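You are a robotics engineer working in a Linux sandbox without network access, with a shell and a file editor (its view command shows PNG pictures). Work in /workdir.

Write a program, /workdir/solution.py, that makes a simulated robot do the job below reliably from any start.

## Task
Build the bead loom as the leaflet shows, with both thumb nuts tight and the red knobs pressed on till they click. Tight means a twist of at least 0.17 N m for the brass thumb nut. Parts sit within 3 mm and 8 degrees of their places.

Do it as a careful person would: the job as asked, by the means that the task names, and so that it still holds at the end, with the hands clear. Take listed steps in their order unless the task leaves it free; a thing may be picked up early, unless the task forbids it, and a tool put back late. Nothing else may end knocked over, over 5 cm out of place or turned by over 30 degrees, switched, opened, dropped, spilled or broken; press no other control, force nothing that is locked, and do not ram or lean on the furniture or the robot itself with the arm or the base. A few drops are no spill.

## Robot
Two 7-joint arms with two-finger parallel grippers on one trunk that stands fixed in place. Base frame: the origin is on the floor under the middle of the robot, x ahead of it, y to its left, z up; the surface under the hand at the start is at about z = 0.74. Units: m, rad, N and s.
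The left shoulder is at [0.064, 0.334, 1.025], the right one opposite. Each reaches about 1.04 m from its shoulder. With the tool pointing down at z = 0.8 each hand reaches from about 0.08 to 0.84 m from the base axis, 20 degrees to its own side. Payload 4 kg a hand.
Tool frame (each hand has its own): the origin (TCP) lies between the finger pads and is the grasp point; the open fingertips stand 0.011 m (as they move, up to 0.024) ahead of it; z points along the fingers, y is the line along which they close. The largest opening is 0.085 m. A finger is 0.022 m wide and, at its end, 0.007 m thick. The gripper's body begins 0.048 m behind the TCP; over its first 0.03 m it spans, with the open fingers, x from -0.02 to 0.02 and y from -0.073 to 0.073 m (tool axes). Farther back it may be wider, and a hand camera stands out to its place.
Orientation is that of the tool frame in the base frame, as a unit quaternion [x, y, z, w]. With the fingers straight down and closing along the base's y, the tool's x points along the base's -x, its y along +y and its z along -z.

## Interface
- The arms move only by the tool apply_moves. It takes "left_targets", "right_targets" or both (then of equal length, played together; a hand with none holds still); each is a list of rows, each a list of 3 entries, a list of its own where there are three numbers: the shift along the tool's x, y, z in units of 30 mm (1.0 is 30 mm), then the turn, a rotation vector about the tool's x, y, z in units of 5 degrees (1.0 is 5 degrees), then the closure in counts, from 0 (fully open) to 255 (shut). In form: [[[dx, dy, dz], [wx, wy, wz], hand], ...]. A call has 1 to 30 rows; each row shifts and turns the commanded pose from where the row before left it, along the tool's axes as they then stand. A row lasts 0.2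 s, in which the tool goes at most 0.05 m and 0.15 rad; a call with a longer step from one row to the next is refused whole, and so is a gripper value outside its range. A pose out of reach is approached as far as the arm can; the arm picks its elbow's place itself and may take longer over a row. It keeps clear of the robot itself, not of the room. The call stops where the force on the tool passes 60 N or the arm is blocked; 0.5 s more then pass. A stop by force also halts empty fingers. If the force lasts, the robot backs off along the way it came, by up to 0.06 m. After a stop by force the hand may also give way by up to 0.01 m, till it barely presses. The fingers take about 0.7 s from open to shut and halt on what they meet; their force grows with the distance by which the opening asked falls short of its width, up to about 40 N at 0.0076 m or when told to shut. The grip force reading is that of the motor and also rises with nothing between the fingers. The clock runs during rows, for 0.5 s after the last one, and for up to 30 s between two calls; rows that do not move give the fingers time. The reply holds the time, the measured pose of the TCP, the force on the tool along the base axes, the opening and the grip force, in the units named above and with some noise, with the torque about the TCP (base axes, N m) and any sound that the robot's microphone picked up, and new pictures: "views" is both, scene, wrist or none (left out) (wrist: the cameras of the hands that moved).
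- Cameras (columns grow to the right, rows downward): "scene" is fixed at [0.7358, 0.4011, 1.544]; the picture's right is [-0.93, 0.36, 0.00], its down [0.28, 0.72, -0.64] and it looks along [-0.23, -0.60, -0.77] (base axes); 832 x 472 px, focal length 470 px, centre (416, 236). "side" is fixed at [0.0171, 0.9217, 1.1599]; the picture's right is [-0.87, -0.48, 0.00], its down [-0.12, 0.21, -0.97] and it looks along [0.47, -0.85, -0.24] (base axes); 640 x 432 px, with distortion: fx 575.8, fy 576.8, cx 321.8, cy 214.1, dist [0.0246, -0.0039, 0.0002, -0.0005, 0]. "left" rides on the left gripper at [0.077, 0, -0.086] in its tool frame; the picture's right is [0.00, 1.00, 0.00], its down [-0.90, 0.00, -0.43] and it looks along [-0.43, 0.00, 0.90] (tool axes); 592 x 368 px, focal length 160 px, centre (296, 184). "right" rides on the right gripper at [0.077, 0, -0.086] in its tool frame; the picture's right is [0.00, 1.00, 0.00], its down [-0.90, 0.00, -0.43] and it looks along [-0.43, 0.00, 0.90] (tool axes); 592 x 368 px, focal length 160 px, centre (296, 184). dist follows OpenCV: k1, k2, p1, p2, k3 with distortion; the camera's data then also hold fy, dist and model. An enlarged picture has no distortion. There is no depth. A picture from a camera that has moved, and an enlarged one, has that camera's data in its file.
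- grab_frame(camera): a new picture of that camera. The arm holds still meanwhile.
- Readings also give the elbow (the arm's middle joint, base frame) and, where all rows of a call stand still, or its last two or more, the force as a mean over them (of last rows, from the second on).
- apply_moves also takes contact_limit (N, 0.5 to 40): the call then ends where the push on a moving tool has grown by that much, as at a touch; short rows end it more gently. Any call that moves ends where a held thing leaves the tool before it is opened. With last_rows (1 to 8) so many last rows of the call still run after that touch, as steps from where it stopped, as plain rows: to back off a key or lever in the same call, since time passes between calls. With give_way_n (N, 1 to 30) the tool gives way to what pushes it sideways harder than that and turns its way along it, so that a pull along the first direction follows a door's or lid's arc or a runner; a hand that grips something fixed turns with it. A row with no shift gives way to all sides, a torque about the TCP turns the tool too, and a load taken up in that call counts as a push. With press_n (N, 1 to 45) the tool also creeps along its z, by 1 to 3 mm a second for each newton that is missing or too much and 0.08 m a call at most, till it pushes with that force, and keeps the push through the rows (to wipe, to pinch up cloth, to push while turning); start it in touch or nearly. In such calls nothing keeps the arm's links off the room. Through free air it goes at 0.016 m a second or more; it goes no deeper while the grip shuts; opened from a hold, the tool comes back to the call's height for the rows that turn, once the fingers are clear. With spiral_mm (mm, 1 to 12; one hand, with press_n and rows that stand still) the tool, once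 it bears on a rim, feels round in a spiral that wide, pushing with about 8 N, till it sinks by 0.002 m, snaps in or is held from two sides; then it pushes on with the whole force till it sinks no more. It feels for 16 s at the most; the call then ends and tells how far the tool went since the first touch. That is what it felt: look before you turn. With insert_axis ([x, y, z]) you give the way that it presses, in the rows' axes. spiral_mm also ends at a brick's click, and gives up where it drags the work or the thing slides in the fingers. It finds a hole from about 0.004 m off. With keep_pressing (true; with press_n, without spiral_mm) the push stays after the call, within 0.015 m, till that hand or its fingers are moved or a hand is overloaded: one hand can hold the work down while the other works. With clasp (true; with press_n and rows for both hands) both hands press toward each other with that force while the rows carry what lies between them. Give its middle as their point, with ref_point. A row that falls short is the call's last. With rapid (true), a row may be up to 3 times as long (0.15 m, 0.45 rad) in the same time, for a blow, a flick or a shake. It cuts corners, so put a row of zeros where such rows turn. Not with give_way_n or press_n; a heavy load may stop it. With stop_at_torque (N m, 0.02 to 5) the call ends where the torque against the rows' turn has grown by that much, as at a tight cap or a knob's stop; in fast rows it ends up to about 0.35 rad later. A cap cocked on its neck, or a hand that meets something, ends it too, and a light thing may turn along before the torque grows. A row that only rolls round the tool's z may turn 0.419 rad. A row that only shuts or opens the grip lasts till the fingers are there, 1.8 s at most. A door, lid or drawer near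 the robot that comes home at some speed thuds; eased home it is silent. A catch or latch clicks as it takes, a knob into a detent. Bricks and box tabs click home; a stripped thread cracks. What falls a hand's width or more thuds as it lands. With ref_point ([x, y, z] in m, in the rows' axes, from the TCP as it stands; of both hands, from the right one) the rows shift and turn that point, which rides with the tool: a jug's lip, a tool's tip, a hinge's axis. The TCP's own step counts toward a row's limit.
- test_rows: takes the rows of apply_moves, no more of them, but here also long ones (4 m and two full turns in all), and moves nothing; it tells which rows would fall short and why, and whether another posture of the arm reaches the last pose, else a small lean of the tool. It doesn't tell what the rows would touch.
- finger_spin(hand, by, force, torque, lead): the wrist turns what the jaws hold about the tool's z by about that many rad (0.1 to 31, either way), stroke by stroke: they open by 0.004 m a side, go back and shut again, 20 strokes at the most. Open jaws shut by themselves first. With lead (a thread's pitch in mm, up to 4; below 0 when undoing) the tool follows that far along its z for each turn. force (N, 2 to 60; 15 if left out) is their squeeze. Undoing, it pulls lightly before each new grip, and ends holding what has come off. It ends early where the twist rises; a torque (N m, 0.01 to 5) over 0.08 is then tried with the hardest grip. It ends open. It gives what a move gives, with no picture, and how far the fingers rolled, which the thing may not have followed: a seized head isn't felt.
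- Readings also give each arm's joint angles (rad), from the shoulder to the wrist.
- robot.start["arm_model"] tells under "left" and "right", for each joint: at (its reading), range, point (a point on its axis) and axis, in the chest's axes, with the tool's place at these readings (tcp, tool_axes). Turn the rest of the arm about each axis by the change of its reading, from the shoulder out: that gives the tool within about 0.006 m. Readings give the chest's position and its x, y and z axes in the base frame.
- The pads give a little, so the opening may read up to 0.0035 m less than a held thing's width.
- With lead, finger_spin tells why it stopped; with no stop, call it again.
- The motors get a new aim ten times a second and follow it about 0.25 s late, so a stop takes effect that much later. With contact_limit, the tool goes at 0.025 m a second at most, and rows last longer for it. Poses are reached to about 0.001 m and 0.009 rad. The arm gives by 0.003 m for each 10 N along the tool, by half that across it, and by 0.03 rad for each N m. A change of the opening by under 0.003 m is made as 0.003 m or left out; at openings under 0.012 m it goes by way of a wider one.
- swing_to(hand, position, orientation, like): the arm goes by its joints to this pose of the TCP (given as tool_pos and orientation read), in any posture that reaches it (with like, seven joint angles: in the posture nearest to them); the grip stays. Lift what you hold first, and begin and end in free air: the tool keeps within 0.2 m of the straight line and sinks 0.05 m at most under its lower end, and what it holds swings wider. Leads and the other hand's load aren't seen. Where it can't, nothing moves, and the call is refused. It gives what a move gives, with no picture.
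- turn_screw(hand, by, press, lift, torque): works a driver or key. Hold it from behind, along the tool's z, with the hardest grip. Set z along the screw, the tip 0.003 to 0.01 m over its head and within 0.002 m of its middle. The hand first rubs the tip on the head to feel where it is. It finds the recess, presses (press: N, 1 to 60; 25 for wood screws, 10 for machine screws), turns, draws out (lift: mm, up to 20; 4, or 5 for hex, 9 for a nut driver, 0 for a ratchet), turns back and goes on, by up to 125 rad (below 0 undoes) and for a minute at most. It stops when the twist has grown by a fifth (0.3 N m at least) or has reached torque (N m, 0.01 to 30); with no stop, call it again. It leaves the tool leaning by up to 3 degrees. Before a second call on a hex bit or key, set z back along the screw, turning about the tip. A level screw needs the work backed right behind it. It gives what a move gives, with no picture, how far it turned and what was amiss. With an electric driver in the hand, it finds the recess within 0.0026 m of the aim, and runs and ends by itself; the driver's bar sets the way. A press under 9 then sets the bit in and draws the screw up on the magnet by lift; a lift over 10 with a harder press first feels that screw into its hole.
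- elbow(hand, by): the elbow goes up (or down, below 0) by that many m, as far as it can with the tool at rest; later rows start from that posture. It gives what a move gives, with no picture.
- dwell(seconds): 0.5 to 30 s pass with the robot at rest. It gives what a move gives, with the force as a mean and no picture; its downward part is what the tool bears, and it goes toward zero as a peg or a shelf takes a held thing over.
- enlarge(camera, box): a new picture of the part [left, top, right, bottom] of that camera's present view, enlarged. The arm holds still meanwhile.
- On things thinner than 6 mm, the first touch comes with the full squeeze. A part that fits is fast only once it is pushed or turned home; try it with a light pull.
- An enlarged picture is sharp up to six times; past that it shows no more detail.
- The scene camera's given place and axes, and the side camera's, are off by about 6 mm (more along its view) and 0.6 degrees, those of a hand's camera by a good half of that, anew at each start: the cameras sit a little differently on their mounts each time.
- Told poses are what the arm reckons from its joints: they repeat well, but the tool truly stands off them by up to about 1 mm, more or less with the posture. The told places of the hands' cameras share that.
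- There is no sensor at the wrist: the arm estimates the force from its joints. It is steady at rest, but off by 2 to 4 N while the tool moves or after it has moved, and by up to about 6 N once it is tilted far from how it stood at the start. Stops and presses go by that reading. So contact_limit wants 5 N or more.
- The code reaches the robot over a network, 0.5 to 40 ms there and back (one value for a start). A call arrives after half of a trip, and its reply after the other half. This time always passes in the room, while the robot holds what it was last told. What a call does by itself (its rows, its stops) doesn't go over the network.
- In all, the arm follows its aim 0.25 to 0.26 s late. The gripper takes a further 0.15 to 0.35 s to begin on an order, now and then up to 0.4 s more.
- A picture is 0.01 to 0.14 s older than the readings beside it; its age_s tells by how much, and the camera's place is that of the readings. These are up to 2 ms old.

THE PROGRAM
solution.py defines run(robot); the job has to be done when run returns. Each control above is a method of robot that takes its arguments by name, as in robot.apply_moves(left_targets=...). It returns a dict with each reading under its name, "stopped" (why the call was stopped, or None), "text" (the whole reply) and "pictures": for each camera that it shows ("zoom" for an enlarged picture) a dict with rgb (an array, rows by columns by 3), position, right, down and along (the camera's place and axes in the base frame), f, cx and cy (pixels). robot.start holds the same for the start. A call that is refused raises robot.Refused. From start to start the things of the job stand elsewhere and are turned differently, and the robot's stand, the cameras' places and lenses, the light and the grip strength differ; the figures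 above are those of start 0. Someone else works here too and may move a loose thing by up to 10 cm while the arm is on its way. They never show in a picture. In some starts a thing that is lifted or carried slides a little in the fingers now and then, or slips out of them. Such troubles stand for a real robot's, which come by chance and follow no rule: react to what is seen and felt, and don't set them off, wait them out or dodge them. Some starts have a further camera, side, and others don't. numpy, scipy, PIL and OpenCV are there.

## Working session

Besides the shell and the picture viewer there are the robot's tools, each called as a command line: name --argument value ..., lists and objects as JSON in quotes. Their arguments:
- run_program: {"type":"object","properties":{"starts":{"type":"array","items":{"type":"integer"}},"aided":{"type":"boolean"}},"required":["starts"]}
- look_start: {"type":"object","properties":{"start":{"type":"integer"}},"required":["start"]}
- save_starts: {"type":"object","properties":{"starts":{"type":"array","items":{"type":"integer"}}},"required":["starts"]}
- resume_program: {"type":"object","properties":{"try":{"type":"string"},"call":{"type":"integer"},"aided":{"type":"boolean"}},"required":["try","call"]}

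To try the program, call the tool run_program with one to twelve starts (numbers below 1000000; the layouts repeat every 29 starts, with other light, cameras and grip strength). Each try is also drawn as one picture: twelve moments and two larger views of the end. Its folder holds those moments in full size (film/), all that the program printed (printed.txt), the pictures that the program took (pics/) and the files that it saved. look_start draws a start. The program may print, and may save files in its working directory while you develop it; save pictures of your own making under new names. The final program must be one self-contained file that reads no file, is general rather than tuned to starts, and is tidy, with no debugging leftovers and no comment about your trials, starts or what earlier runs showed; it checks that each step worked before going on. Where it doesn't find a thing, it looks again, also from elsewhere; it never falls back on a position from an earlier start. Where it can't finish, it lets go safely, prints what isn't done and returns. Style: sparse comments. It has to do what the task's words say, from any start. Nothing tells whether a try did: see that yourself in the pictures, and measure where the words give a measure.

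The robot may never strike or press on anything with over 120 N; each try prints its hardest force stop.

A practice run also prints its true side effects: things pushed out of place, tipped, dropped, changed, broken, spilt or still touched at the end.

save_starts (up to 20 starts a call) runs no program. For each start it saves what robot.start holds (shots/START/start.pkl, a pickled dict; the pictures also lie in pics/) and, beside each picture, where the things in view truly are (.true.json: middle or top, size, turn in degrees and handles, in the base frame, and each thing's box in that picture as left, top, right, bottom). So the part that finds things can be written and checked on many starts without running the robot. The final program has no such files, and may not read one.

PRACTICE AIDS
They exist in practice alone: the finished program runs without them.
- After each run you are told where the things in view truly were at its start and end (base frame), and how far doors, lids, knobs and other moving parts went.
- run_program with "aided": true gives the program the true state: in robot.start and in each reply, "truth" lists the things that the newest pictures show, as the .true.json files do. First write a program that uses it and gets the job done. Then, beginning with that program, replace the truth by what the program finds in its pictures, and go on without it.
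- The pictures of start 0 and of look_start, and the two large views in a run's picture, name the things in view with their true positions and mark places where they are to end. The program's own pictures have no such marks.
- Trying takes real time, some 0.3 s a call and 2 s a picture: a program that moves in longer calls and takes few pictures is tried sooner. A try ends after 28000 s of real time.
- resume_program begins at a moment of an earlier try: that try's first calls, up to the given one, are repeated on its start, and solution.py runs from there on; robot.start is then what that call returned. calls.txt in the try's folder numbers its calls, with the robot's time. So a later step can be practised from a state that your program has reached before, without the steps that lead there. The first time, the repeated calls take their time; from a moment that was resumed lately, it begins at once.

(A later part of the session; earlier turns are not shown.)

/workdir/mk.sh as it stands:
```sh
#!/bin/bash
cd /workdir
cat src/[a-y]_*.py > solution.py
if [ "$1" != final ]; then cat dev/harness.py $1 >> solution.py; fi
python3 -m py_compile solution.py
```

run_program --starts '[156,157,158,159,160,161,162,163,164,165]'

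```text
start 156: the program ran to its end; ended at 1239 s after 820 calls; force stops 0; side effects: none; picture: runs/062_start156/film.png
truly, at the start (base frame, m): bolted loom side middle [0.412, -0.168, 0.801], turned -144.0 degrees; plain loom side middle [0.65, -0.203, 0.746], turned -95.0 degrees; oak spacer tube middle [0.583, 0.102, 0.8], turned -61.0 degrees; spring comb middle [0.533, 0.074, 0.8], turned -61.0 degrees; warp roller middle [0.482, 0.046, 0.812], turned -61.0 degrees; black ratchet disc middle [0.766, 0.073, 0.744], turned 83.0 degrees; oak spacer tube middle [0.616, -0.379, 0.8], turned -77.0 degrees; spring comb middle [0.56, -0.393, 0.8], turned -77.0 degrees; warp roller middle [0.503, -0.406, 0.812], turned -77.0 degrees; black ratchet disc middle [0.723, -0.303, 0.744], turned 5.0 degrees; brass thumb nut middle [0.626, -0.021, 0.745], turned 172.0 degrees; red roller knob middle [0.694, 0.024, 0.75], turned 148.0 degrees; brass thumb nut middle [0.572, -0.197, 0.745], turned 82.0 degrees; red roller knob middle [0.71, -0.428, 0.75], turned 14.0 degrees; gold barrel bead middle [0.554, -0.536, 0.749], turned -110.0 degrees; oak parts rack middle [0.56, -0.393, 0.758], turned -77.0 degrees
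truly, at the end (base frame, m): bolted loom side middle [0.417, -0.159, 0.801], turned -147.0 degrees; plain loom side middle [0.417, -0.16, 0.838], turned -147.0 degrees; oak spacer tube middle [0.379, -0.17, 0.792], turned -69.0 degrees; spring comb middle [0.487, -0.13, 0.792], turned -75.0 degrees; warp roller middle [0.323, -0.215, 0.804], turned -93.0 degrees; black ratchet disc middle [0.323, -0.214, 0.848], turned 41.0 degrees; oak spacer tube middle [0.442, -0.128, 0.792], turned -78.0 degrees; spring comb middle [0.363, -0.211, 0.792], turned -31.0 degrees; warp roller middle [0.506, -0.096, 0.804], turned -22.0 degrees; black ratchet disc middle [0.506, -0.095, 0.848], turned 42.0 degrees; brass thumb nut middle [0.442, -0.129, 0.849], turned 145.0 degrees; red roller knob middle [0.323, -0.215, 0.864], turned 150.0 degrees; brass thumb nut middle [0.379, -0.17, 0.849], turned 61.0 degrees; red roller knob middle [0.506, -0.096, 0.864], turned 16.0 degrees; white pot lid middle [0.397, 0.445, 0.745], turned -90.0 degrees; teal cord reel middle [0.487, 0.42, 0.757], turned -90.0 degrees
The loom is built. The nuts took 0.34 and 0.27 N m, and both knobs clicked.
real 1907 s; []

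start 157: the program ran to its end; ended at 1330 s after 877 calls; force stops 0; side effects: none; picture: runs/062_start157/film.png
truly, at the start (base frame, m): bolted loom side middle [0.563, -0.227, 0.801], turned -87.0 degrees; plain loom side middle [0.652, -0.211, 0.746], turned 88.0 degrees; oak spacer tube middle [0.657, 0.024, 0.8], turned -95.0 degrees; spring comb middle [0.599, 0.029, 0.8], turned -95.0 degrees; warp roller middle [0.542, 0.034, 0.812], turned -95.0 degrees; black ratchet disc middle [0.423, -0.119, 0.744], turned -50.0 degrees; oak spacer tube middle [0.717, -0.402, 0.8], turned -81.0 degrees; spring comb middle [0.66, -0.411, 0.8], turned -81.0 degrees; warp roller middle [0.602, -0.419, 0.812], turned -81.0 degrees; black ratchet disc middle [0.721, -0.55, 0.744], turned -155.0 degrees; brass thumb nut middle [0.62, 0.105, 0.745], turned 100.0 degrees; red roller knob middle [0.798, 0.071, 0.75], turned -127.0 degrees; brass thumb nut middle [0.606, -0.488, 0.745], turned 58.0 degrees; red roller knob middle [0.443, -0.268, 0.75], turned -163.0 degrees; oak parts rack middle [0.599, 0.029, 0.758], turned -95.0 degrees; gold barrel bead middle [0.554, -0.586, 0.749], turned -110.0 degrees
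truly, at the end (base frame, m): bolted loom side middle [0.554, -0.224, 0.801], turned -94.0 degrees; plain loom side middle [0.554, -0.224, 0.838], turned -94.0 degrees; oak spacer tube middle [0.539, -0.261, 0.792], turned -93.0 degrees; spring comb middle [0.563, -0.299, 0.792], turned -149.0 degrees; warp roller middle [0.541, -0.333, 0.804], turned -88.0 degrees; black ratchet disc middle [0.541, -0.332, 0.848], turned -51.0 degrees; oak spacer tube middle [0.544, -0.185, 0.792], turned -86.0 degrees; spring comb middle [0.574, -0.151, 0.792], turned -46.0 degrees; warp roller middle [0.557, -0.115, 0.804], turned -116.0 degrees; black ratchet disc middle [0.557, -0.115, 0.848], turned -155.0 degrees; brass thumb nut middle [0.545, -0.186, 0.849], turned 70.0 degrees; red roller knob middle [0.541, -0.333, 0.864], turned -162.0 degrees; brass thumb nut middle [0.539, -0.261, 0.849], turned 38.0 degrees; red roller knob middle [0.557, -0.115, 0.864], turned -164.0 degrees; gold barrel bead middle [0.554, -0.586, 0.749], turned -110.0 degrees; white pot lid middle [0.397, 0.395, 0.745], turned -90.0 degrees
The loom is built. The nuts took 0.30 and 0.38 N m, and both knobs clicked.
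real 2021 s; []

start 158: the program ran to its end; ended at 1403 s after 875 calls; force stops 0; side effects: none; picture: runs/062_start158/film.png
truly, at the start (base frame, m): bolted loom side middle [0.434, -0.179, 0.801], turned -33.0 degrees; plain loom side middle [0.66, -0.179, 0.746], turned -90.0 degrees; oak spacer tube middle [0.639, 0.06, 0.8], turned -104.0 degrees; spring comb middle [0.583, 0.074, 0.8], turned -104.0 degrees; warp roller middle [0.527, 0.088, 0.812], turned -104.0 degrees; black ratchet disc middle [0.467, -0.043, 0.744], turned -155.0 degrees; oak spacer tube middle [0.699, -0.373, 0.8], turned -95.0 degrees; spring comb middle [0.641, -0.368, 0.8], turned -95.0 degrees; warp roller middle [0.584, -0.363, 0.812], turned -95.0 degrees; black ratchet disc middle [0.545, -0.459, 0.744], turned 110.0 degrees; brass thumb nut middle [0.49, 0.166, 0.745], turned -34.0 degrees; red roller knob middle [0.653, 0.15, 0.75], turned -82.0 degrees; brass thumb nut middle [0.501, -0.38, 0.745], turned -126.0 degrees; red roller knob middle [0.702, -0.43, 0.75], turned -107.0 degrees; gold barrel bead middle [0.554, -0.536, 0.749], turned -110.0 degrees; silver ribbed spacer middle [0.554, -0.58, 0.748], turned -73.0 degrees
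truly, at the end (base frame, m): bolted loom side middle [0.433, -0.175, 0.801], turned -35.0 degrees; plain loom side middle [0.433, -0.175, 0.838], turned -35.0 degrees; oak spacer tube middle [0.457, -0.206, 0.792], turned -102.0 degrees; spring comb middle [0.503, -0.206, 0.792], turned -108.0 degrees; warp roller middle [0.52, -0.242, 0.804], turned 169.0 degrees; black ratchet disc middle [0.341, -0.117, 0.848], turned -154.0 degrees; oak spacer tube middle [0.395, -0.163, 0.792], turned -98.0 degrees; spring comb middle [0.381, -0.122, 0.792], turned -136.0 degrees; warp roller middle [0.341, -0.118, 0.804], turned -92.0 degrees; black ratchet disc middle [0.521, -0.242, 0.848], turned 145.0 degrees; brass thumb nut middle [0.458, -0.207, 0.849], turned -57.0 degrees; red roller knob middle [0.52, -0.242, 0.864], turned -99.0 degrees; brass thumb nut middle [0.395, -0.163, 0.849], turned -147.0 degrees; red roller knob middle [0.341, -0.118, 0.864], turned -43.0 degrees; white pot lid middle [0.397, 0.445, 0.745], turned -90.0 degrees; teal cord reel middle [0.487, 0.42, 0.757], turned -90.0 degrees
The loom is built. The nuts took 0.28 and 0.30 N m, and both knobs clicked.
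real 2154 s; ['258:line_up:the plain side slipped out of the fingers']

start 159: the program ran to its end; ended at 1257 s after 846 calls; force stops 0; side effects: none; picture: runs/062_start159/film.png
truly, at the start (base frame, m): bolted loom side middle [0.622, -0.226, 0.801], turned -81.0 degrees; plain loom side middle [0.715, -0.232, 0.746], turned -90.0 degrees; oak spacer tube middle [0.662, -0.044, 0.8], turned -97.0 degrees; spring comb middle [0.604, -0.038, 0.8], turned -97.0 degrees; warp roller middle [0.547, -0.031, 0.812], turned -97.0 degrees; black ratchet disc middle [0.678, 0.043, 0.744], turned 155.0 degrees; oak spacer tube middle [0.683, -0.476, 0.8], turned -115.0 degrees; spring comb middle [0.631, -0.452, 0.8], turned -115.0 degrees; warp roller middle [0.578, -0.428, 0.812], turned -115.0 degrees; black ratchet disc middle [0.743, -0.599, 0.744], turned -148.0 degrees; brass thumb nut middle [0.717, 0.123, 0.745], turned 94.0 degrees; red roller knob middle [0.746, 0.018, 0.75], turned 159.0 degrees; brass thumb nut middle [0.753, -0.459, 0.745], turned -44.0 degrees; red roller knob middle [0.37, -0.305, 0.75], turned 36.0 degrees; oak parts rack middle [0.604, -0.038, 0.758], turned -97.0 degrees; oak parts rack middle [0.631, -0.452, 0.758], turned -115.0 degrees
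truly, at the end (base frame, m): bolted loom side middle [0.618, -0.227, 0.801], turned -84.0 degrees; plain loom side middle [0.618, -0.226, 0.838], turned -84.0 degrees; oak spacer tube middle [0.611, -0.266, 0.792], turned -98.0 degrees; spring comb middle [0.64, -0.299, 0.792], turned -135.0 degrees; warp roller middle [0.625, -0.336, 0.804], turned -69.0 degrees; black ratchet disc middle [0.602, -0.118, 0.848], turned 154.0 degrees; oak spacer tube middle [0.603, -0.19, 0.792], turned -118.0 degrees; spring comb middle [0.625, -0.152, 0.792], turned -73.0 degrees; warp roller middle [0.602, -0.119, 0.804], turned -140.0 degrees; black ratchet disc middle [0.625, -0.336, 0.848], turned -153.0 degrees; brass thumb nut middle [0.61, -0.266, 0.849], turned 70.0 degrees; red roller knob middle [0.625, -0.336, 0.864], turned 158.0 degrees; brass thumb nut middle [0.602, -0.19, 0.849], turned -68.0 degrees; red roller knob middle [0.602, -0.119, 0.864], turned 36.0 degrees; white pot lid middle [0.447, 0.395, 0.745], turned -90.0 degrees; gold barrel bead middle [0.604, -0.586, 0.749], turned -110.0 degrees
The loom is built. The nuts took 0.34 and 0.37 N m, and both knobs clicked.
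real 1924 s; []

start 160: the program ran to its end; ended at 1316 s after 856 calls; force stops 0; side effects: none; picture: runs/062_start160/film.png
truly, at the start (base frame, m): bolted loom side middle [0.472, -0.209, 0.801], turned 6.0 degrees; plain loom side middle [0.709, -0.194, 0.746], turned -92.0 degrees; oak spacer tube middle [0.651, 0.042, 0.8], turned -75.0 degrees; spring comb middle [0.595, 0.026, 0.8], turned -75.0 degrees; warp roller middle [0.539, 0.011, 0.812], turned -75.0 degrees; black ratchet disc middle [0.623, 0.109, 0.744], turned 156.0 degrees; oak spacer tube middle [0.713, -0.392, 0.8], turned -91.0 degrees; spring comb middle [0.655, -0.39, 0.8], turned -91.0 degrees; warp roller middle [0.597, -0.389, 0.812], turned -91.0 degrees; black ratchet disc middle [0.62, -0.3, 0.744], turned -39.0 degrees; brass thumb nut middle [0.54, -0.09, 0.745], turned 77.0 degrees; red roller knob middle [0.759, 0.149, 0.75], turned -134.0 degrees; brass thumb nut middle [0.472, -0.283, 0.745], turned 169.0 degrees; red roller knob middle [0.503, -0.388, 0.75], turned -165.0 degrees; crystal barrel middle [0.554, -0.624, 0.754], turned -77.0 degrees; silver ribbed spacer middle [0.554, -0.58, 0.748], turned -73.0 degrees
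truly, at the end (base frame, m): bolted loom side middle [0.478, -0.211, 0.801], turned 5.0 degrees; plain loom side middle [0.477, -0.211, 0.838], turned 5.0 degrees; oak spacer tube middle [0.517, -0.22, 0.792], turned -74.0 degrees; spring comb middle [0.55, -0.19, 0.792], turned -78.0 degrees; warp roller middle [0.586, -0.206, 0.804], turned -113.0 degrees; black ratchet disc middle [0.369, -0.226, 0.848], turned 141.0 degrees; oak spacer tube middle [0.441, -0.227, 0.792], turned -88.0 degrees; spring comb middle [0.402, -0.205, 0.792], turned -93.0 degrees; warp roller middle [0.369, -0.227, 0.804], turned -72.0 degrees; black ratchet disc middle [0.586, -0.206, 0.848], turned -35.0 degrees; brass thumb nut middle [0.441, -0.227, 0.849], turned 52.0 degrees; red roller knob middle [0.586, -0.206, 0.864], turned -82.0 degrees; brass thumb nut middle [0.517, -0.22, 0.849], turned 120.0 degrees; red roller knob middle [0.369, -0.227, 0.864], turned -171.0 degrees; white pot lid middle [0.397, 0.445, 0.745], turned -90.0 degrees; teal cord reel middle [0.487, 0.42, 0.757], turned -90.0 degrees
The loom is built. The nuts took 0.37 and 0.35 N m, and both knobs clicked.
real 1927 s; ['799:inspect:the knob is not where it was']

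start 161: the program ran to its end; ended at 1265 s after 836 calls; force stops 0; side effects: none; picture: runs/062_start161/film.png
truly, at the start (base frame, m): bolted loom side middle [0.467, -0.136, 0.801], turned -107.0 degrees; plain loom side middle [0.611, -0.191, 0.746], turned 105.0 degrees; oak spacer tube middle [0.661, 0.054, 0.8], turned -98.0 degrees; spring comb middle [0.604, 0.062, 0.8], turned -98.0 degrees; warp roller middle [0.546, 0.07, 0.812], turned -98.0 degrees; black ratchet disc middle [0.757, 0.123, 0.744], turned 54.0 degrees; oak spacer tube middle [0.685, -0.424, 0.8], turned -106.0 degrees; spring comb middle [0.629, -0.408, 0.8], turned -106.0 degrees; warp roller middle [0.573, -0.392, 0.812], turned -106.0 degrees; black ratchet disc middle [0.726, -0.501, 0.744], turned 3.0 degrees; brass thumb nut middle [0.714, 0.179, 0.745], turned 58.0 degrees; red roller knob middle [0.359, -0.048, 0.75], turned 137.0 degrees; brass thumb nut middle [0.484, -0.339, 0.745], turned -160.0 degrees; red roller knob middle [0.729, -0.265, 0.75], turned -91.0 degrees; gold barrel bead middle [0.554, -0.536, 0.749], turned -110.0 degrees; silver ribbed spacer middle [0.554, -0.58, 0.748], turned -73.0 degrees
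truly, at the end (base frame, m): bolted loom side middle [0.455, -0.132, 0.801], turned -115.0 degrees; plain loom side middle [0.455, -0.131, 0.838], turned -114.0 degrees; oak spacer tube middle [0.429, -0.161, 0.792], turned -104.0 degrees; spring comb middle [0.438, -0.205, 0.792], turned -164.0 degrees; warp roller middle [0.406, -0.229, 0.804], turned -103.0 degrees; black ratchet disc middle [0.406, -0.229, 0.848], turned 51.0 degrees; oak spacer tube middle [0.46, -0.093, 0.792], turned -109.0 degrees; spring comb middle [0.499, -0.071, 0.792], turned -91.0 degrees; warp roller middle [0.496, -0.03, 0.804], turned -23.0 degrees; black ratchet disc middle [0.496, -0.031, 0.848], turned 29.0 degrees; brass thumb nut middle [0.429, -0.161, 0.849], turned 33.0 degrees; red roller knob middle [0.496, -0.03, 0.864], turned 137.0 degrees; brass thumb nut middle [0.46, -0.092, 0.849], turned 175.0 degrees; red roller knob middle [0.406, -0.229, 0.864], turned -91.0 degrees; white pot lid middle [0.397, 0.445, 0.745], turned -90.0 degrees; teal cord reel middle [0.487, 0.42, 0.757], turned -90.0 degrees
The loom is built. The nuts took 0.29 and 0.35 N m, and both knobs clicked.
real 1969 s; []

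start 162: the program ran to its end; ended at 1296 s after 855 calls; force stops 0; side effects: none; picture: runs/062_start162/film.png
truly, at the start (base frame, m): bolted loom side middle [0.515, -0.164, 0.801], turned -174.0 degrees; plain loom side middle [0.755, -0.164, 0.746], turned -86.0 degrees; oak spacer tube middle [0.617, 0.05, 0.8], turned -108.0 degrees; spring comb middle [0.562, 0.068, 0.8], turned -108.0 degrees; warp roller middle [0.507, 0.086, 0.812], turned -108.0 degrees; black ratchet disc middle [0.814, 0.091, 0.744], turned 3.0 degrees; oak spacer tube middle [0.773, -0.35, 0.8], turned -94.0 degrees; spring comb middle [0.716, -0.346, 0.8], turned -94.0 degrees; warp roller middle [0.658, -0.342, 0.812], turned -94.0 degrees; black ratchet disc middle [0.783, -0.502, 0.744], turned -104.0 degrees; brass thumb nut middle [0.529, -0.074, 0.745], turned -103.0 degrees; red roller knob middle [0.579, 0.149, 0.75], turned -164.0 degrees; brass thumb nut middle [0.47, -0.267, 0.745], turned -115.0 degrees; red roller knob middle [0.47, -0.399, 0.75], turned -99.0 degrees; gold barrel bead middle [0.604, -0.536, 0.749], turned -110.0 degrees; silver ribbed spacer middle [0.604, -0.58, 0.748], turned -73.0 degrees
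truly, at the end (base frame, m): bolted loom side middle [0.515, -0.17, 0.801], turned -178.0 degrees; plain loom side middle [0.515, -0.17, 0.838], turned -178.0 degrees; oak spacer tube middle [0.552, -0.157, 0.792], turned -113.0 degrees; spring comb middle [0.441, -0.187, 0.792], turned -98.0 degrees; warp roller middle [0.406, -0.169, 0.804], turned -148.0 degrees; black ratchet disc middle [0.406, -0.169, 0.848], turned -25.0 degrees; oak spacer tube middle [0.476, -0.159, 0.792], turned -109.0 degrees; spring comb middle [0.59, -0.182, 0.792], turned -101.0 degrees; warp roller middle [0.624, -0.161, 0.804], turned -81.0 degrees; black ratchet disc middle [0.624, -0.162, 0.848], turned -49.0 degrees; brass thumb nut middle [0.477, -0.16, 0.849], turned -128.0 degrees; red roller knob middle [0.406, -0.169, 0.864], turned -166.0 degrees; brass thumb nut middle [0.553, -0.157, 0.849], turned -144.0 degrees; red roller knob middle [0.624, -0.161, 0.864], turned -98.0 degrees; white pot lid middle [0.447, 0.445, 0.745], turned -90.0 degrees; teal cord reel middle [0.537, 0.42, 0.757], turned -90.0 degrees
The loom is built. The nuts took 0.33 and 0.38 N m, and both knobs clicked.
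real 1940 s; []

start 163: the program ran to its end; ended at 1341 s after 874 calls; force stops 0; side effects: none; picture: runs/062_start163/film.png
truly, at the start (base frame, m): bolted loom side middle [0.496, -0.16, 0.801], turned 127.0 degrees; plain loom side middle [0.703, -0.158, 0.746], turned -89.0 degrees; oak spacer tube middle [0.73, 0.042, 0.8], turned -89.0 degrees; spring comb middle [0.672, 0.041, 0.8], turned -89.0 degrees; warp roller middle [0.614, 0.04, 0.812], turned -89.0 degrees; black ratchet disc middle [0.857, 0.103, 0.744], turned -65.0 degrees; oak spacer tube middle [0.72, -0.331, 0.8], turned -84.0 degrees; spring comb middle [0.663, -0.337, 0.8], turned -84.0 degrees; warp roller middle [0.605, -0.344, 0.812], turned -84.0 degrees; black ratchet disc middle [0.824, -0.465, 0.744], turned -28.0 degrees; brass thumb nut middle [0.544, 0.127, 0.745], turned -77.0 degrees; red roller knob middle [0.674, 0.127, 0.75], turned -158.0 degrees; brass thumb nut middle [0.751, -0.458, 0.745], turned 132.0 degrees; red roller knob middle [0.425, -0.43, 0.75], turned 39.0 degrees; gold barrel bead middle [0.604, -0.536, 0.749], turned -110.0 degrees; silver ribbed spacer middle [0.604, -0.58, 0.748], turned -73.0 degrees
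truly, at the end (base frame, m): bolted loom side middle [0.491, -0.159, 0.801], turned 124.0 degrees; plain loom side middle [0.491, -0.158, 0.838], turned 124.0 degrees; oak spacer tube middle [0.48, -0.12, 0.792], turned -91.0 degrees; spring comb middle [0.438, -0.105, 0.792], turned -93.0 degrees; warp roller middle [0.556, -0.246, 0.804], turned -134.0 degrees; black ratchet disc middle [0.434, -0.065, 0.848], turned -76.0 degrees; oak spacer tube middle [0.522, -0.183, 0.792], turned -84.0 degrees; spring comb middle [0.521, -0.227, 0.792], turned -16.0 degrees; warp roller middle [0.434, -0.065, 0.804], turned 3.0 degrees; black ratchet disc middle [0.557, -0.246, 0.848], turned 40.0 degrees; brass thumb nut middle [0.523, -0.183, 0.849], turned -106.0 degrees; red roller knob middle [0.434, -0.065, 0.864], turned -156.0 degrees; brass thumb nut middle [0.48, -0.12, 0.849], turned 109.0 degrees; red roller knob middle [0.556, -0.246, 0.864], turned 37.0 degrees; white pot lid middle [0.447, 0.445, 0.745], turned -90.0 degrees; teal cord reel middle [0.537, 0.42, 0.757], turned -90.0 degrees
The loom is built. The nuts took 0.34 and 0.37 N m, and both knobs clicked.
real 1982 s; ['267:put_on:the plain side does not go home']

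start 164: the program ran to its end; ended at 1342 s after 871 calls; force stops 0; side effects: none; picture: runs/062_start164/film.png
truly, at the start (base frame, m): bolted loom side middle [0.485, -0.163, 0.801], turned -12.0 degrees; plain loom side middle [0.687, -0.118, 0.746], turned -91.0 degrees; oak spacer tube middle [0.57, 0.0, 0.8], turned -102.0 degrees; spring comb middle [0.514, 0.012, 0.8], turned -102.0 degrees; warp roller middle [0.457, 0.024, 0.812], turned -102.0 degrees; black ratchet disc middle [0.597, 0.102, 0.744], turned -151.0 degrees; oak spacer tube middle [0.569, -0.432, 0.8], turned -100.0 degrees; spring comb middle [0.512, -0.423, 0.8], turned -100.0 degrees; warp roller middle [0.455, -0.413, 0.812], turned -100.0 degrees; black ratchet disc middle [0.834, -0.442, 0.744], turned -61.0 degrees; brass thumb nut middle [0.61, 0.161, 0.745], turned 156.0 degrees; red roller knob middle [0.664, -0.288, 0.75], turned -44.0 degrees; brass thumb nut middle [0.39, -0.253, 0.745], turned -33.0 degrees; red roller knob middle [0.548, -0.289, 0.75], turned 167.0 degrees; teal cord reel middle [0.487, 0.42, 0.757], turned -90.0 degrees; short divider middle [0.612, 0.417, 0.76], turned 0.0 degrees
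truly, at the end (base frame, m): bolted loom side middle [0.486, -0.165, 0.801], turned -14.0 degrees; plain loom side middle [0.487, -0.166, 0.838], turned -13.0 degrees; oak spacer tube middle [0.521, -0.186, 0.792], turned -104.0 degrees; spring comb middle [0.562, -0.169, 0.792], turned -104.0 degrees; warp roller middle [0.591, -0.196, 0.804], turned -171.0 degrees; black ratchet disc middle [0.38, -0.145, 0.848], turned -155.0 degrees; oak spacer tube middle [0.447, -0.168, 0.792], turned -99.0 degrees; spring comb middle [0.418, -0.134, 0.792], turned -117.0 degrees; warp roller middle [0.38, -0.145, 0.804], turned -85.0 degrees; black ratchet disc middle [0.592, -0.196, 0.848], turned -55.0 degrees; brass thumb nut middle [0.447, -0.168, 0.849], turned 130.0 degrees; red roller knob middle [0.38, -0.145, 0.864], turned -44.0 degrees; brass thumb nut middle [0.521, -0.186, 0.849], turned -34.0 degrees; red roller knob middle [0.591, -0.196, 0.864], turned -177.0 degrees; white pot lid middle [0.397, 0.445, 0.745], turned -90.0 degrees; teal cord reel middle [0.487, 0.42, 0.757], turned -90.0 degrees
The loom is built. The nuts took 0.26 and 0.32 N m, and both knobs clicked.
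real 2084 s; ['726:inspect:the ratchet disc is not where it was']

start 165: the program ran to its end; ended at 1241 s after 805 calls; force stops 0; side effects: none; picture: runs/062_start165/film.png
truly, at the start (base frame, m): bolted loom side middle [0.469, -0.129, 0.801], turned 129.0 degrees; plain loom side middle [0.672, -0.184, 0.746], turned -75.0 degrees; oak spacer tube middle [0.675, 0.035, 0.8], turned -90.0 degrees; spring comb middle [0.617, 0.035, 0.8], turned -90.0 degrees; warp roller middle [0.559, 0.035, 0.812], turned -90.0 degrees; black ratchet disc middle [0.503, 0.155, 0.744], turned 12.0 degrees; oak spacer tube middle [0.577, -0.381, 0.8], turned -70.0 degrees; spring comb middle [0.523, -0.401, 0.8], turned -70.0 degrees; warp roller middle [0.469, -0.422, 0.812], turned -70.0 degrees; black ratchet disc middle [0.726, -0.547, 0.744], turned 96.0 degrees; brass thumb nut middle [0.601, 0.128, 0.745], turned -142.0 degrees; red roller knob middle [0.651, 0.093, 0.75], turned 168.0 degrees; brass thumb nut middle [0.715, -0.374, 0.745], turned 98.0 degrees; red roller knob middle [0.789, -0.481, 0.75], turned 74.0 degrees; oak parts rack middle [0.617, 0.035, 0.758], turned -90.0 degrees; gold barrel bead middle [0.554, -0.536, 0.749], turned -110.0 degrees
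truly, at the end (base frame, m): bolted loom side middle [0.465, -0.131, 0.801], turned 124.0 degrees; plain loom side middle [0.464, -0.132, 0.838], turned 124.0 degrees; oak spacer tube middle [0.453, -0.093, 0.792], turned -95.0 degrees; spring comb middle [0.412, -0.077, 0.792], turned -111.0 degrees; warp roller middle [0.529, -0.219, 0.804], turned -141.0 degrees; black ratchet disc middle [0.529, -0.219, 0.848], turned 9.0 degrees; oak spacer tube middle [0.495, -0.156, 0.792], turned -73.0 degrees; spring comb middle [0.494, -0.201, 0.792], turned 5.0 degrees; warp roller middle [0.408, -0.038, 0.804], turned 41.0 degrees; black ratchet disc middle [0.408, -0.038, 0.848], turned 115.0 degrees; brass thumb nut middle [0.496, -0.156, 0.849], turned 131.0 degrees; red roller knob middle [0.408, -0.038, 0.864], turned 167.0 degrees; brass thumb nut middle [0.453, -0.093, 0.849], turned 74.0 degrees; red roller knob middle [0.529, -0.219, 0.864], turned 77.0 degrees; white pot lid middle [0.397, 0.445, 0.745], turned -90.0 degrees; teal cord reel middle [0.487, 0.42, 0.757], turned -90.0 degrees
The loom is built. The nuts took 0.34 and 0.36 N m, and both knobs clicked.
real 1892 s; []
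```

```bash
cd /workdir; sed -n '/\[24[0-9]\]/,/\[30[0-9]\]/p' runs/062_start163/log.txt | grep -v "measure_held$" | cut -c1-235 | head -60
```

```text
[241]     inspect plain[ 702. -158.  746.] 3
[242]      fit plain #62 share 0.96 n 348 [ 702.7 -158.4  739.7] yaw -89.1 ax [ 0. -0.] d [-0.21 -0.13 -0.11] [-0.  0.  2.]
[243]     settle [ 702.7 -158.4  760.7] yaw 90.9 ax [0. 0.] .. 0.0006
[244]      miss [[0.2, 0.0, 0.35]] rot [-1. -4.  1.] F [-0.8  0.7 -1.2]
[246]     in_hand [-0.   0.  20.7] yaw 179.9 ax [ 1. -0.] w 0.0562
[246]   placing [ 0.  0. 92.] yaw 0.0 ax [0. 0.]
[246]    -> [ 0.  0. 92.] yaw 0.0 ax [0. 0.]
[246]   line_up [ 0.  0. 92.] yaw 0.0 ax [0. 0.]
[248]     fit plain #63 share 0.82 n 253 [ 405.6 -229.   895.1] yaw 127.7 ax [-3.  1.] d [-0.01  0.2   1.2 ] [0. 0. 0.]
[248]     fit plain #64 share 0.84 n 253 [ 405.8 -229.1  895.1] yaw 127.7 ax [-3.  0.] d [-0.33  0.21  0.04] [-0. -0.  1.]
[248]     in_hand [ 0.2 -0.1 20.7] yaw 179.9 ax [2. 0.] w 0.0562
[248]    measure_loom 0
[250]     fit bolted #65 share 1.00 n 138 [ 497.6 -159.4  739.9] yaw 127.5 ax [-0. -0.] d [0.18 0.11 0.03] [-0.  0. -0.]
[250]    sight plain [ 0.  0. 92.] yaw 0.0 ax [0. 0.]
[252]     fit x #66 share 0.84 n 285 [ 498.2 -159.3  739.9] yaw 127.6 ax [0. 0.] d [-0.1 -0.   0. ] [0. 0. 2.]
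[252]     -> [ 498.2 -159.3  831.9] yaw 127.6 ax [0. 0.]
[254]     fit plain #67 share 0.80 n 253 [ 497.8 -159.8  890.5] yaw 127.7 ax [-3.  0.] d [-0.01 -0.13  0.22] [-0.  0. -1.]
[254]     fit plain #68 share 0.81 n 253 [ 497.5 -159.3  890.1] yaw 127.7 ax [-2.  0.] d [ 0.12 -0.16 -0.17] [ 1. -0. -1.]
[254]     in_hand [ 0.2  0.1 20.5] yaw 179.9 ax [2. 1.] w 0.0562
[254]    settle [ 498.1 -159.1  890.4] yaw -52.4 ax [ 0. -2.] ..
[256]     miss [[-0.15, 0.13, -0.35], [0.05, 0.29, 0.08]] rot [ 0.  3. -1.] F [ 0.1  0.6 -1.3]
[256]    -> [ 498.2 -159.3  831.9] yaw 127.6 ax [0. 0.]
[256]   slide_home [ 498.2 -159.3  831.9] yaw 127.6 ax [0. 0.]
[262]      > apply_moves {'press_n': 10, 'spiral_mm': 3} ['the right tool went since the first touch: [-0.0004, 0.0021, -0.0082]', 'stopped in row 3 (right hand): it sank and bears again, or is held from two sides; the commanded pose i
[265]      > apply_moves {'press_n': 10, 'spiral_mm': 4} ['the right tool went since the first touch: [-0.0001, -0.0009, -0.0005]'] t 424.3 [0.4977, -0.1574, 0.8516] F [0.0, 2.7, 7.2] T [-0.16, 0.01, -0.15] w 0.0562
[266]     fit plain #69 share 0.66 n 249 [ 497.4 -157.1  831.8] yaw 127.9 ax [ 12. -29.] d [-0.02  0.13 -0.52] [ 1.  0. -5.]
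[266]     fit plain #70 share 0.65 n 250 [ 497.4 -157.1  831.4] yaw 128.0 ax [ 11. -28.] d [0.27 0.15 0.25] [ 1.  1. -4.]
[266]     fit plain #71 share 0.76 n 251 [ 497.2 -156.8  831.4] yaw 128.1 ax [-7. -6.] d [-0.23  0.09 -0.67] [-0. 10. -2.]
[266]     fit plain #72 share 0.75 n 251 [ 497.2 -156.8  831.4] yaw 128.1 ax [-7. -5.] d [-0.1   0.08  0.31] [  0. -10.  -2.]
[266]     in_hand [ 0.2  0.2 19.8] yaw -179.8 ax [ 2. -0.] w 0.0562
[266]    -> False
[267]   !!! Trouble the plain side does not go home
[267] take_in the plain side does not go hom
[267] get_clear plain
[268] step plain 0
[268]  put_on plain 0
[268]   placing [ 0.  0. 92.] yaw 0.0 ax [0. 0.]
[268]    -> [ 0.  0. 92.] yaw 0.0 ax [0. 0.]
[268]   line_up [ 0.  0. 92.] yaw 0.0 ax [0. 0.]
[270]     fit plain #73 share 0.56 n 248 [ 406.  -230.9  891.9] yaw 127.5 ax [-0.  0.] d [-0.    0.1   0.71] [0. 0. 4.]
[270]     fit plain #74 share 0.68 n 250 [ 405.6 -230.3  890.7] yaw 127.7 ax [-1.  2.] d [ 0.33  0.35 -0.17] [0. 2. 7.]
[270]     fit plain #75 share 0.83 n 250 [ 405.8 -230.6  890.9] yaw 127.5 ax [-19.  22.] d [-0.37 -0.21  0.03] [-1.  9.  4.]
[270]     fit plain #76 share 0.83 n 251 [ 405.8 -230.6  890.9] yaw 127.5 ax [-19.  22.] d [-0.4  -0.21  1.03] [-1.  9.  4.]
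[270]     in_hand [-0.1 -0.  19.8] yaw -180.0 ax [-27.   0.] w 0.0562
[270]    measure_loom 0
[272]     fit bolted #77 share 0.96 n 135 [ 495.7 -157.6  739.9] yaw 128.0 ax [-0. -0.] d [-0.45  0.37  0.01] [-0. -0. -2.]
[272]    sight plain [ 0.  0. 92.] yaw 0.0 ax [0. 0.]
[274]     fit x #78 share 0.84 n 278 [ 496.7 -157.5  739.9] yaw 128.0 ax [ 0. -0.] d [ 0.   -0.04  0.  ] [ 0. -0.  0.]
[274]     -> [ 496.7 -157.5  831.9] yaw 128.0 ax [ 0. -0.]
[276]     fit plain #79 share 0.80 n 253 [ 496.3 -157.8  890.6] yaw 127.9 ax [-2.  2.] d [ 0.01 -0.06 -0.85] [-1. -0. -2.]
[276]     fit plain #80 share 0.82 n 253 [ 496.6 -158.2  891. ] yaw 127.9 ax [-2.  3.] d [-0.58 -0.04 -0.11] [-1.  0. -1.]
[276]     in_hand [ 0.4 -0.3 19.9] yaw -179.9 ax [-28.   1.] w 0.0562
[276]    settle [ 496.5 -157.8  889.7] yaw -51.9 ax [-18.  21.] ..
[286]     miss [[-0.02, 0.12, -0.93], [-0.25, -0.06, -0.19]] rot [3. 2. 1.] F [-1.   1.4 -1.9]
[286]    -> [ 496.7 -157.5  831.9] yaw 128.0 ax [ 0. -0.]
[286]   slide_home [ 496.7 -157.5  831.9] yaw 128.0 ax [ 0. -0.]
[292]    -> True
[292]   let_go right
[295]   -> plain[ 496. -158.  838.]
[295] step nut -1
```

View /workdir/runs/062_start163/film.png

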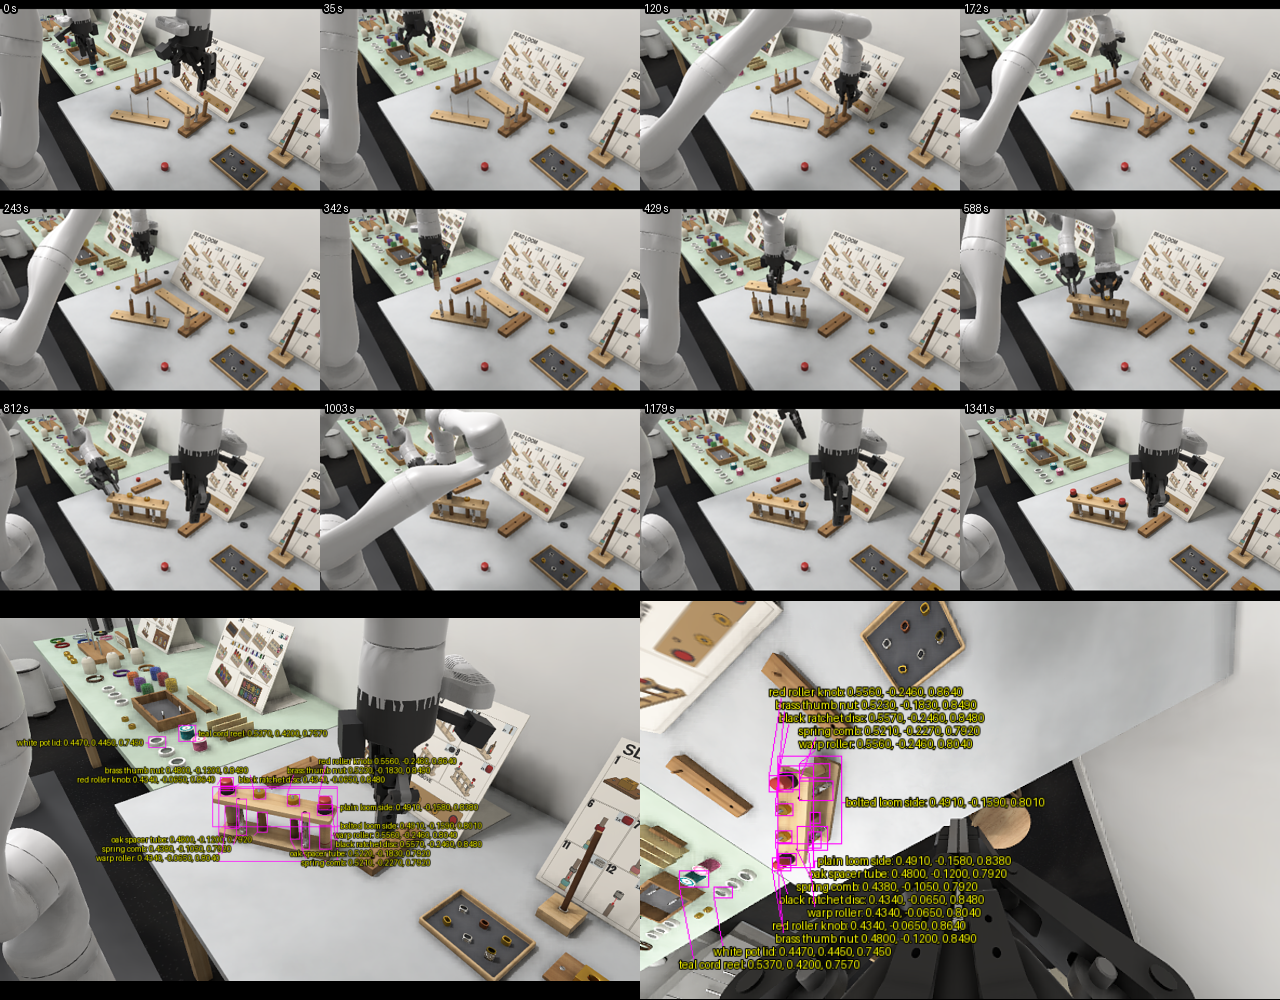

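```bash
cd /workdir && cat dev/t.py; echo "_DROP.update(spacer=0.4, comb=0.45, roller=0.4, plain=0.3, nut=0.2, disc=0.25, knob=0.25)" > dev/t.py; ./mk.sh dev/t.py
```

```text
_DROP.update(spacer=.5, comb=.5, roller=.5, plain=.4, nut=.5, disc=.5, knob=.5)
```

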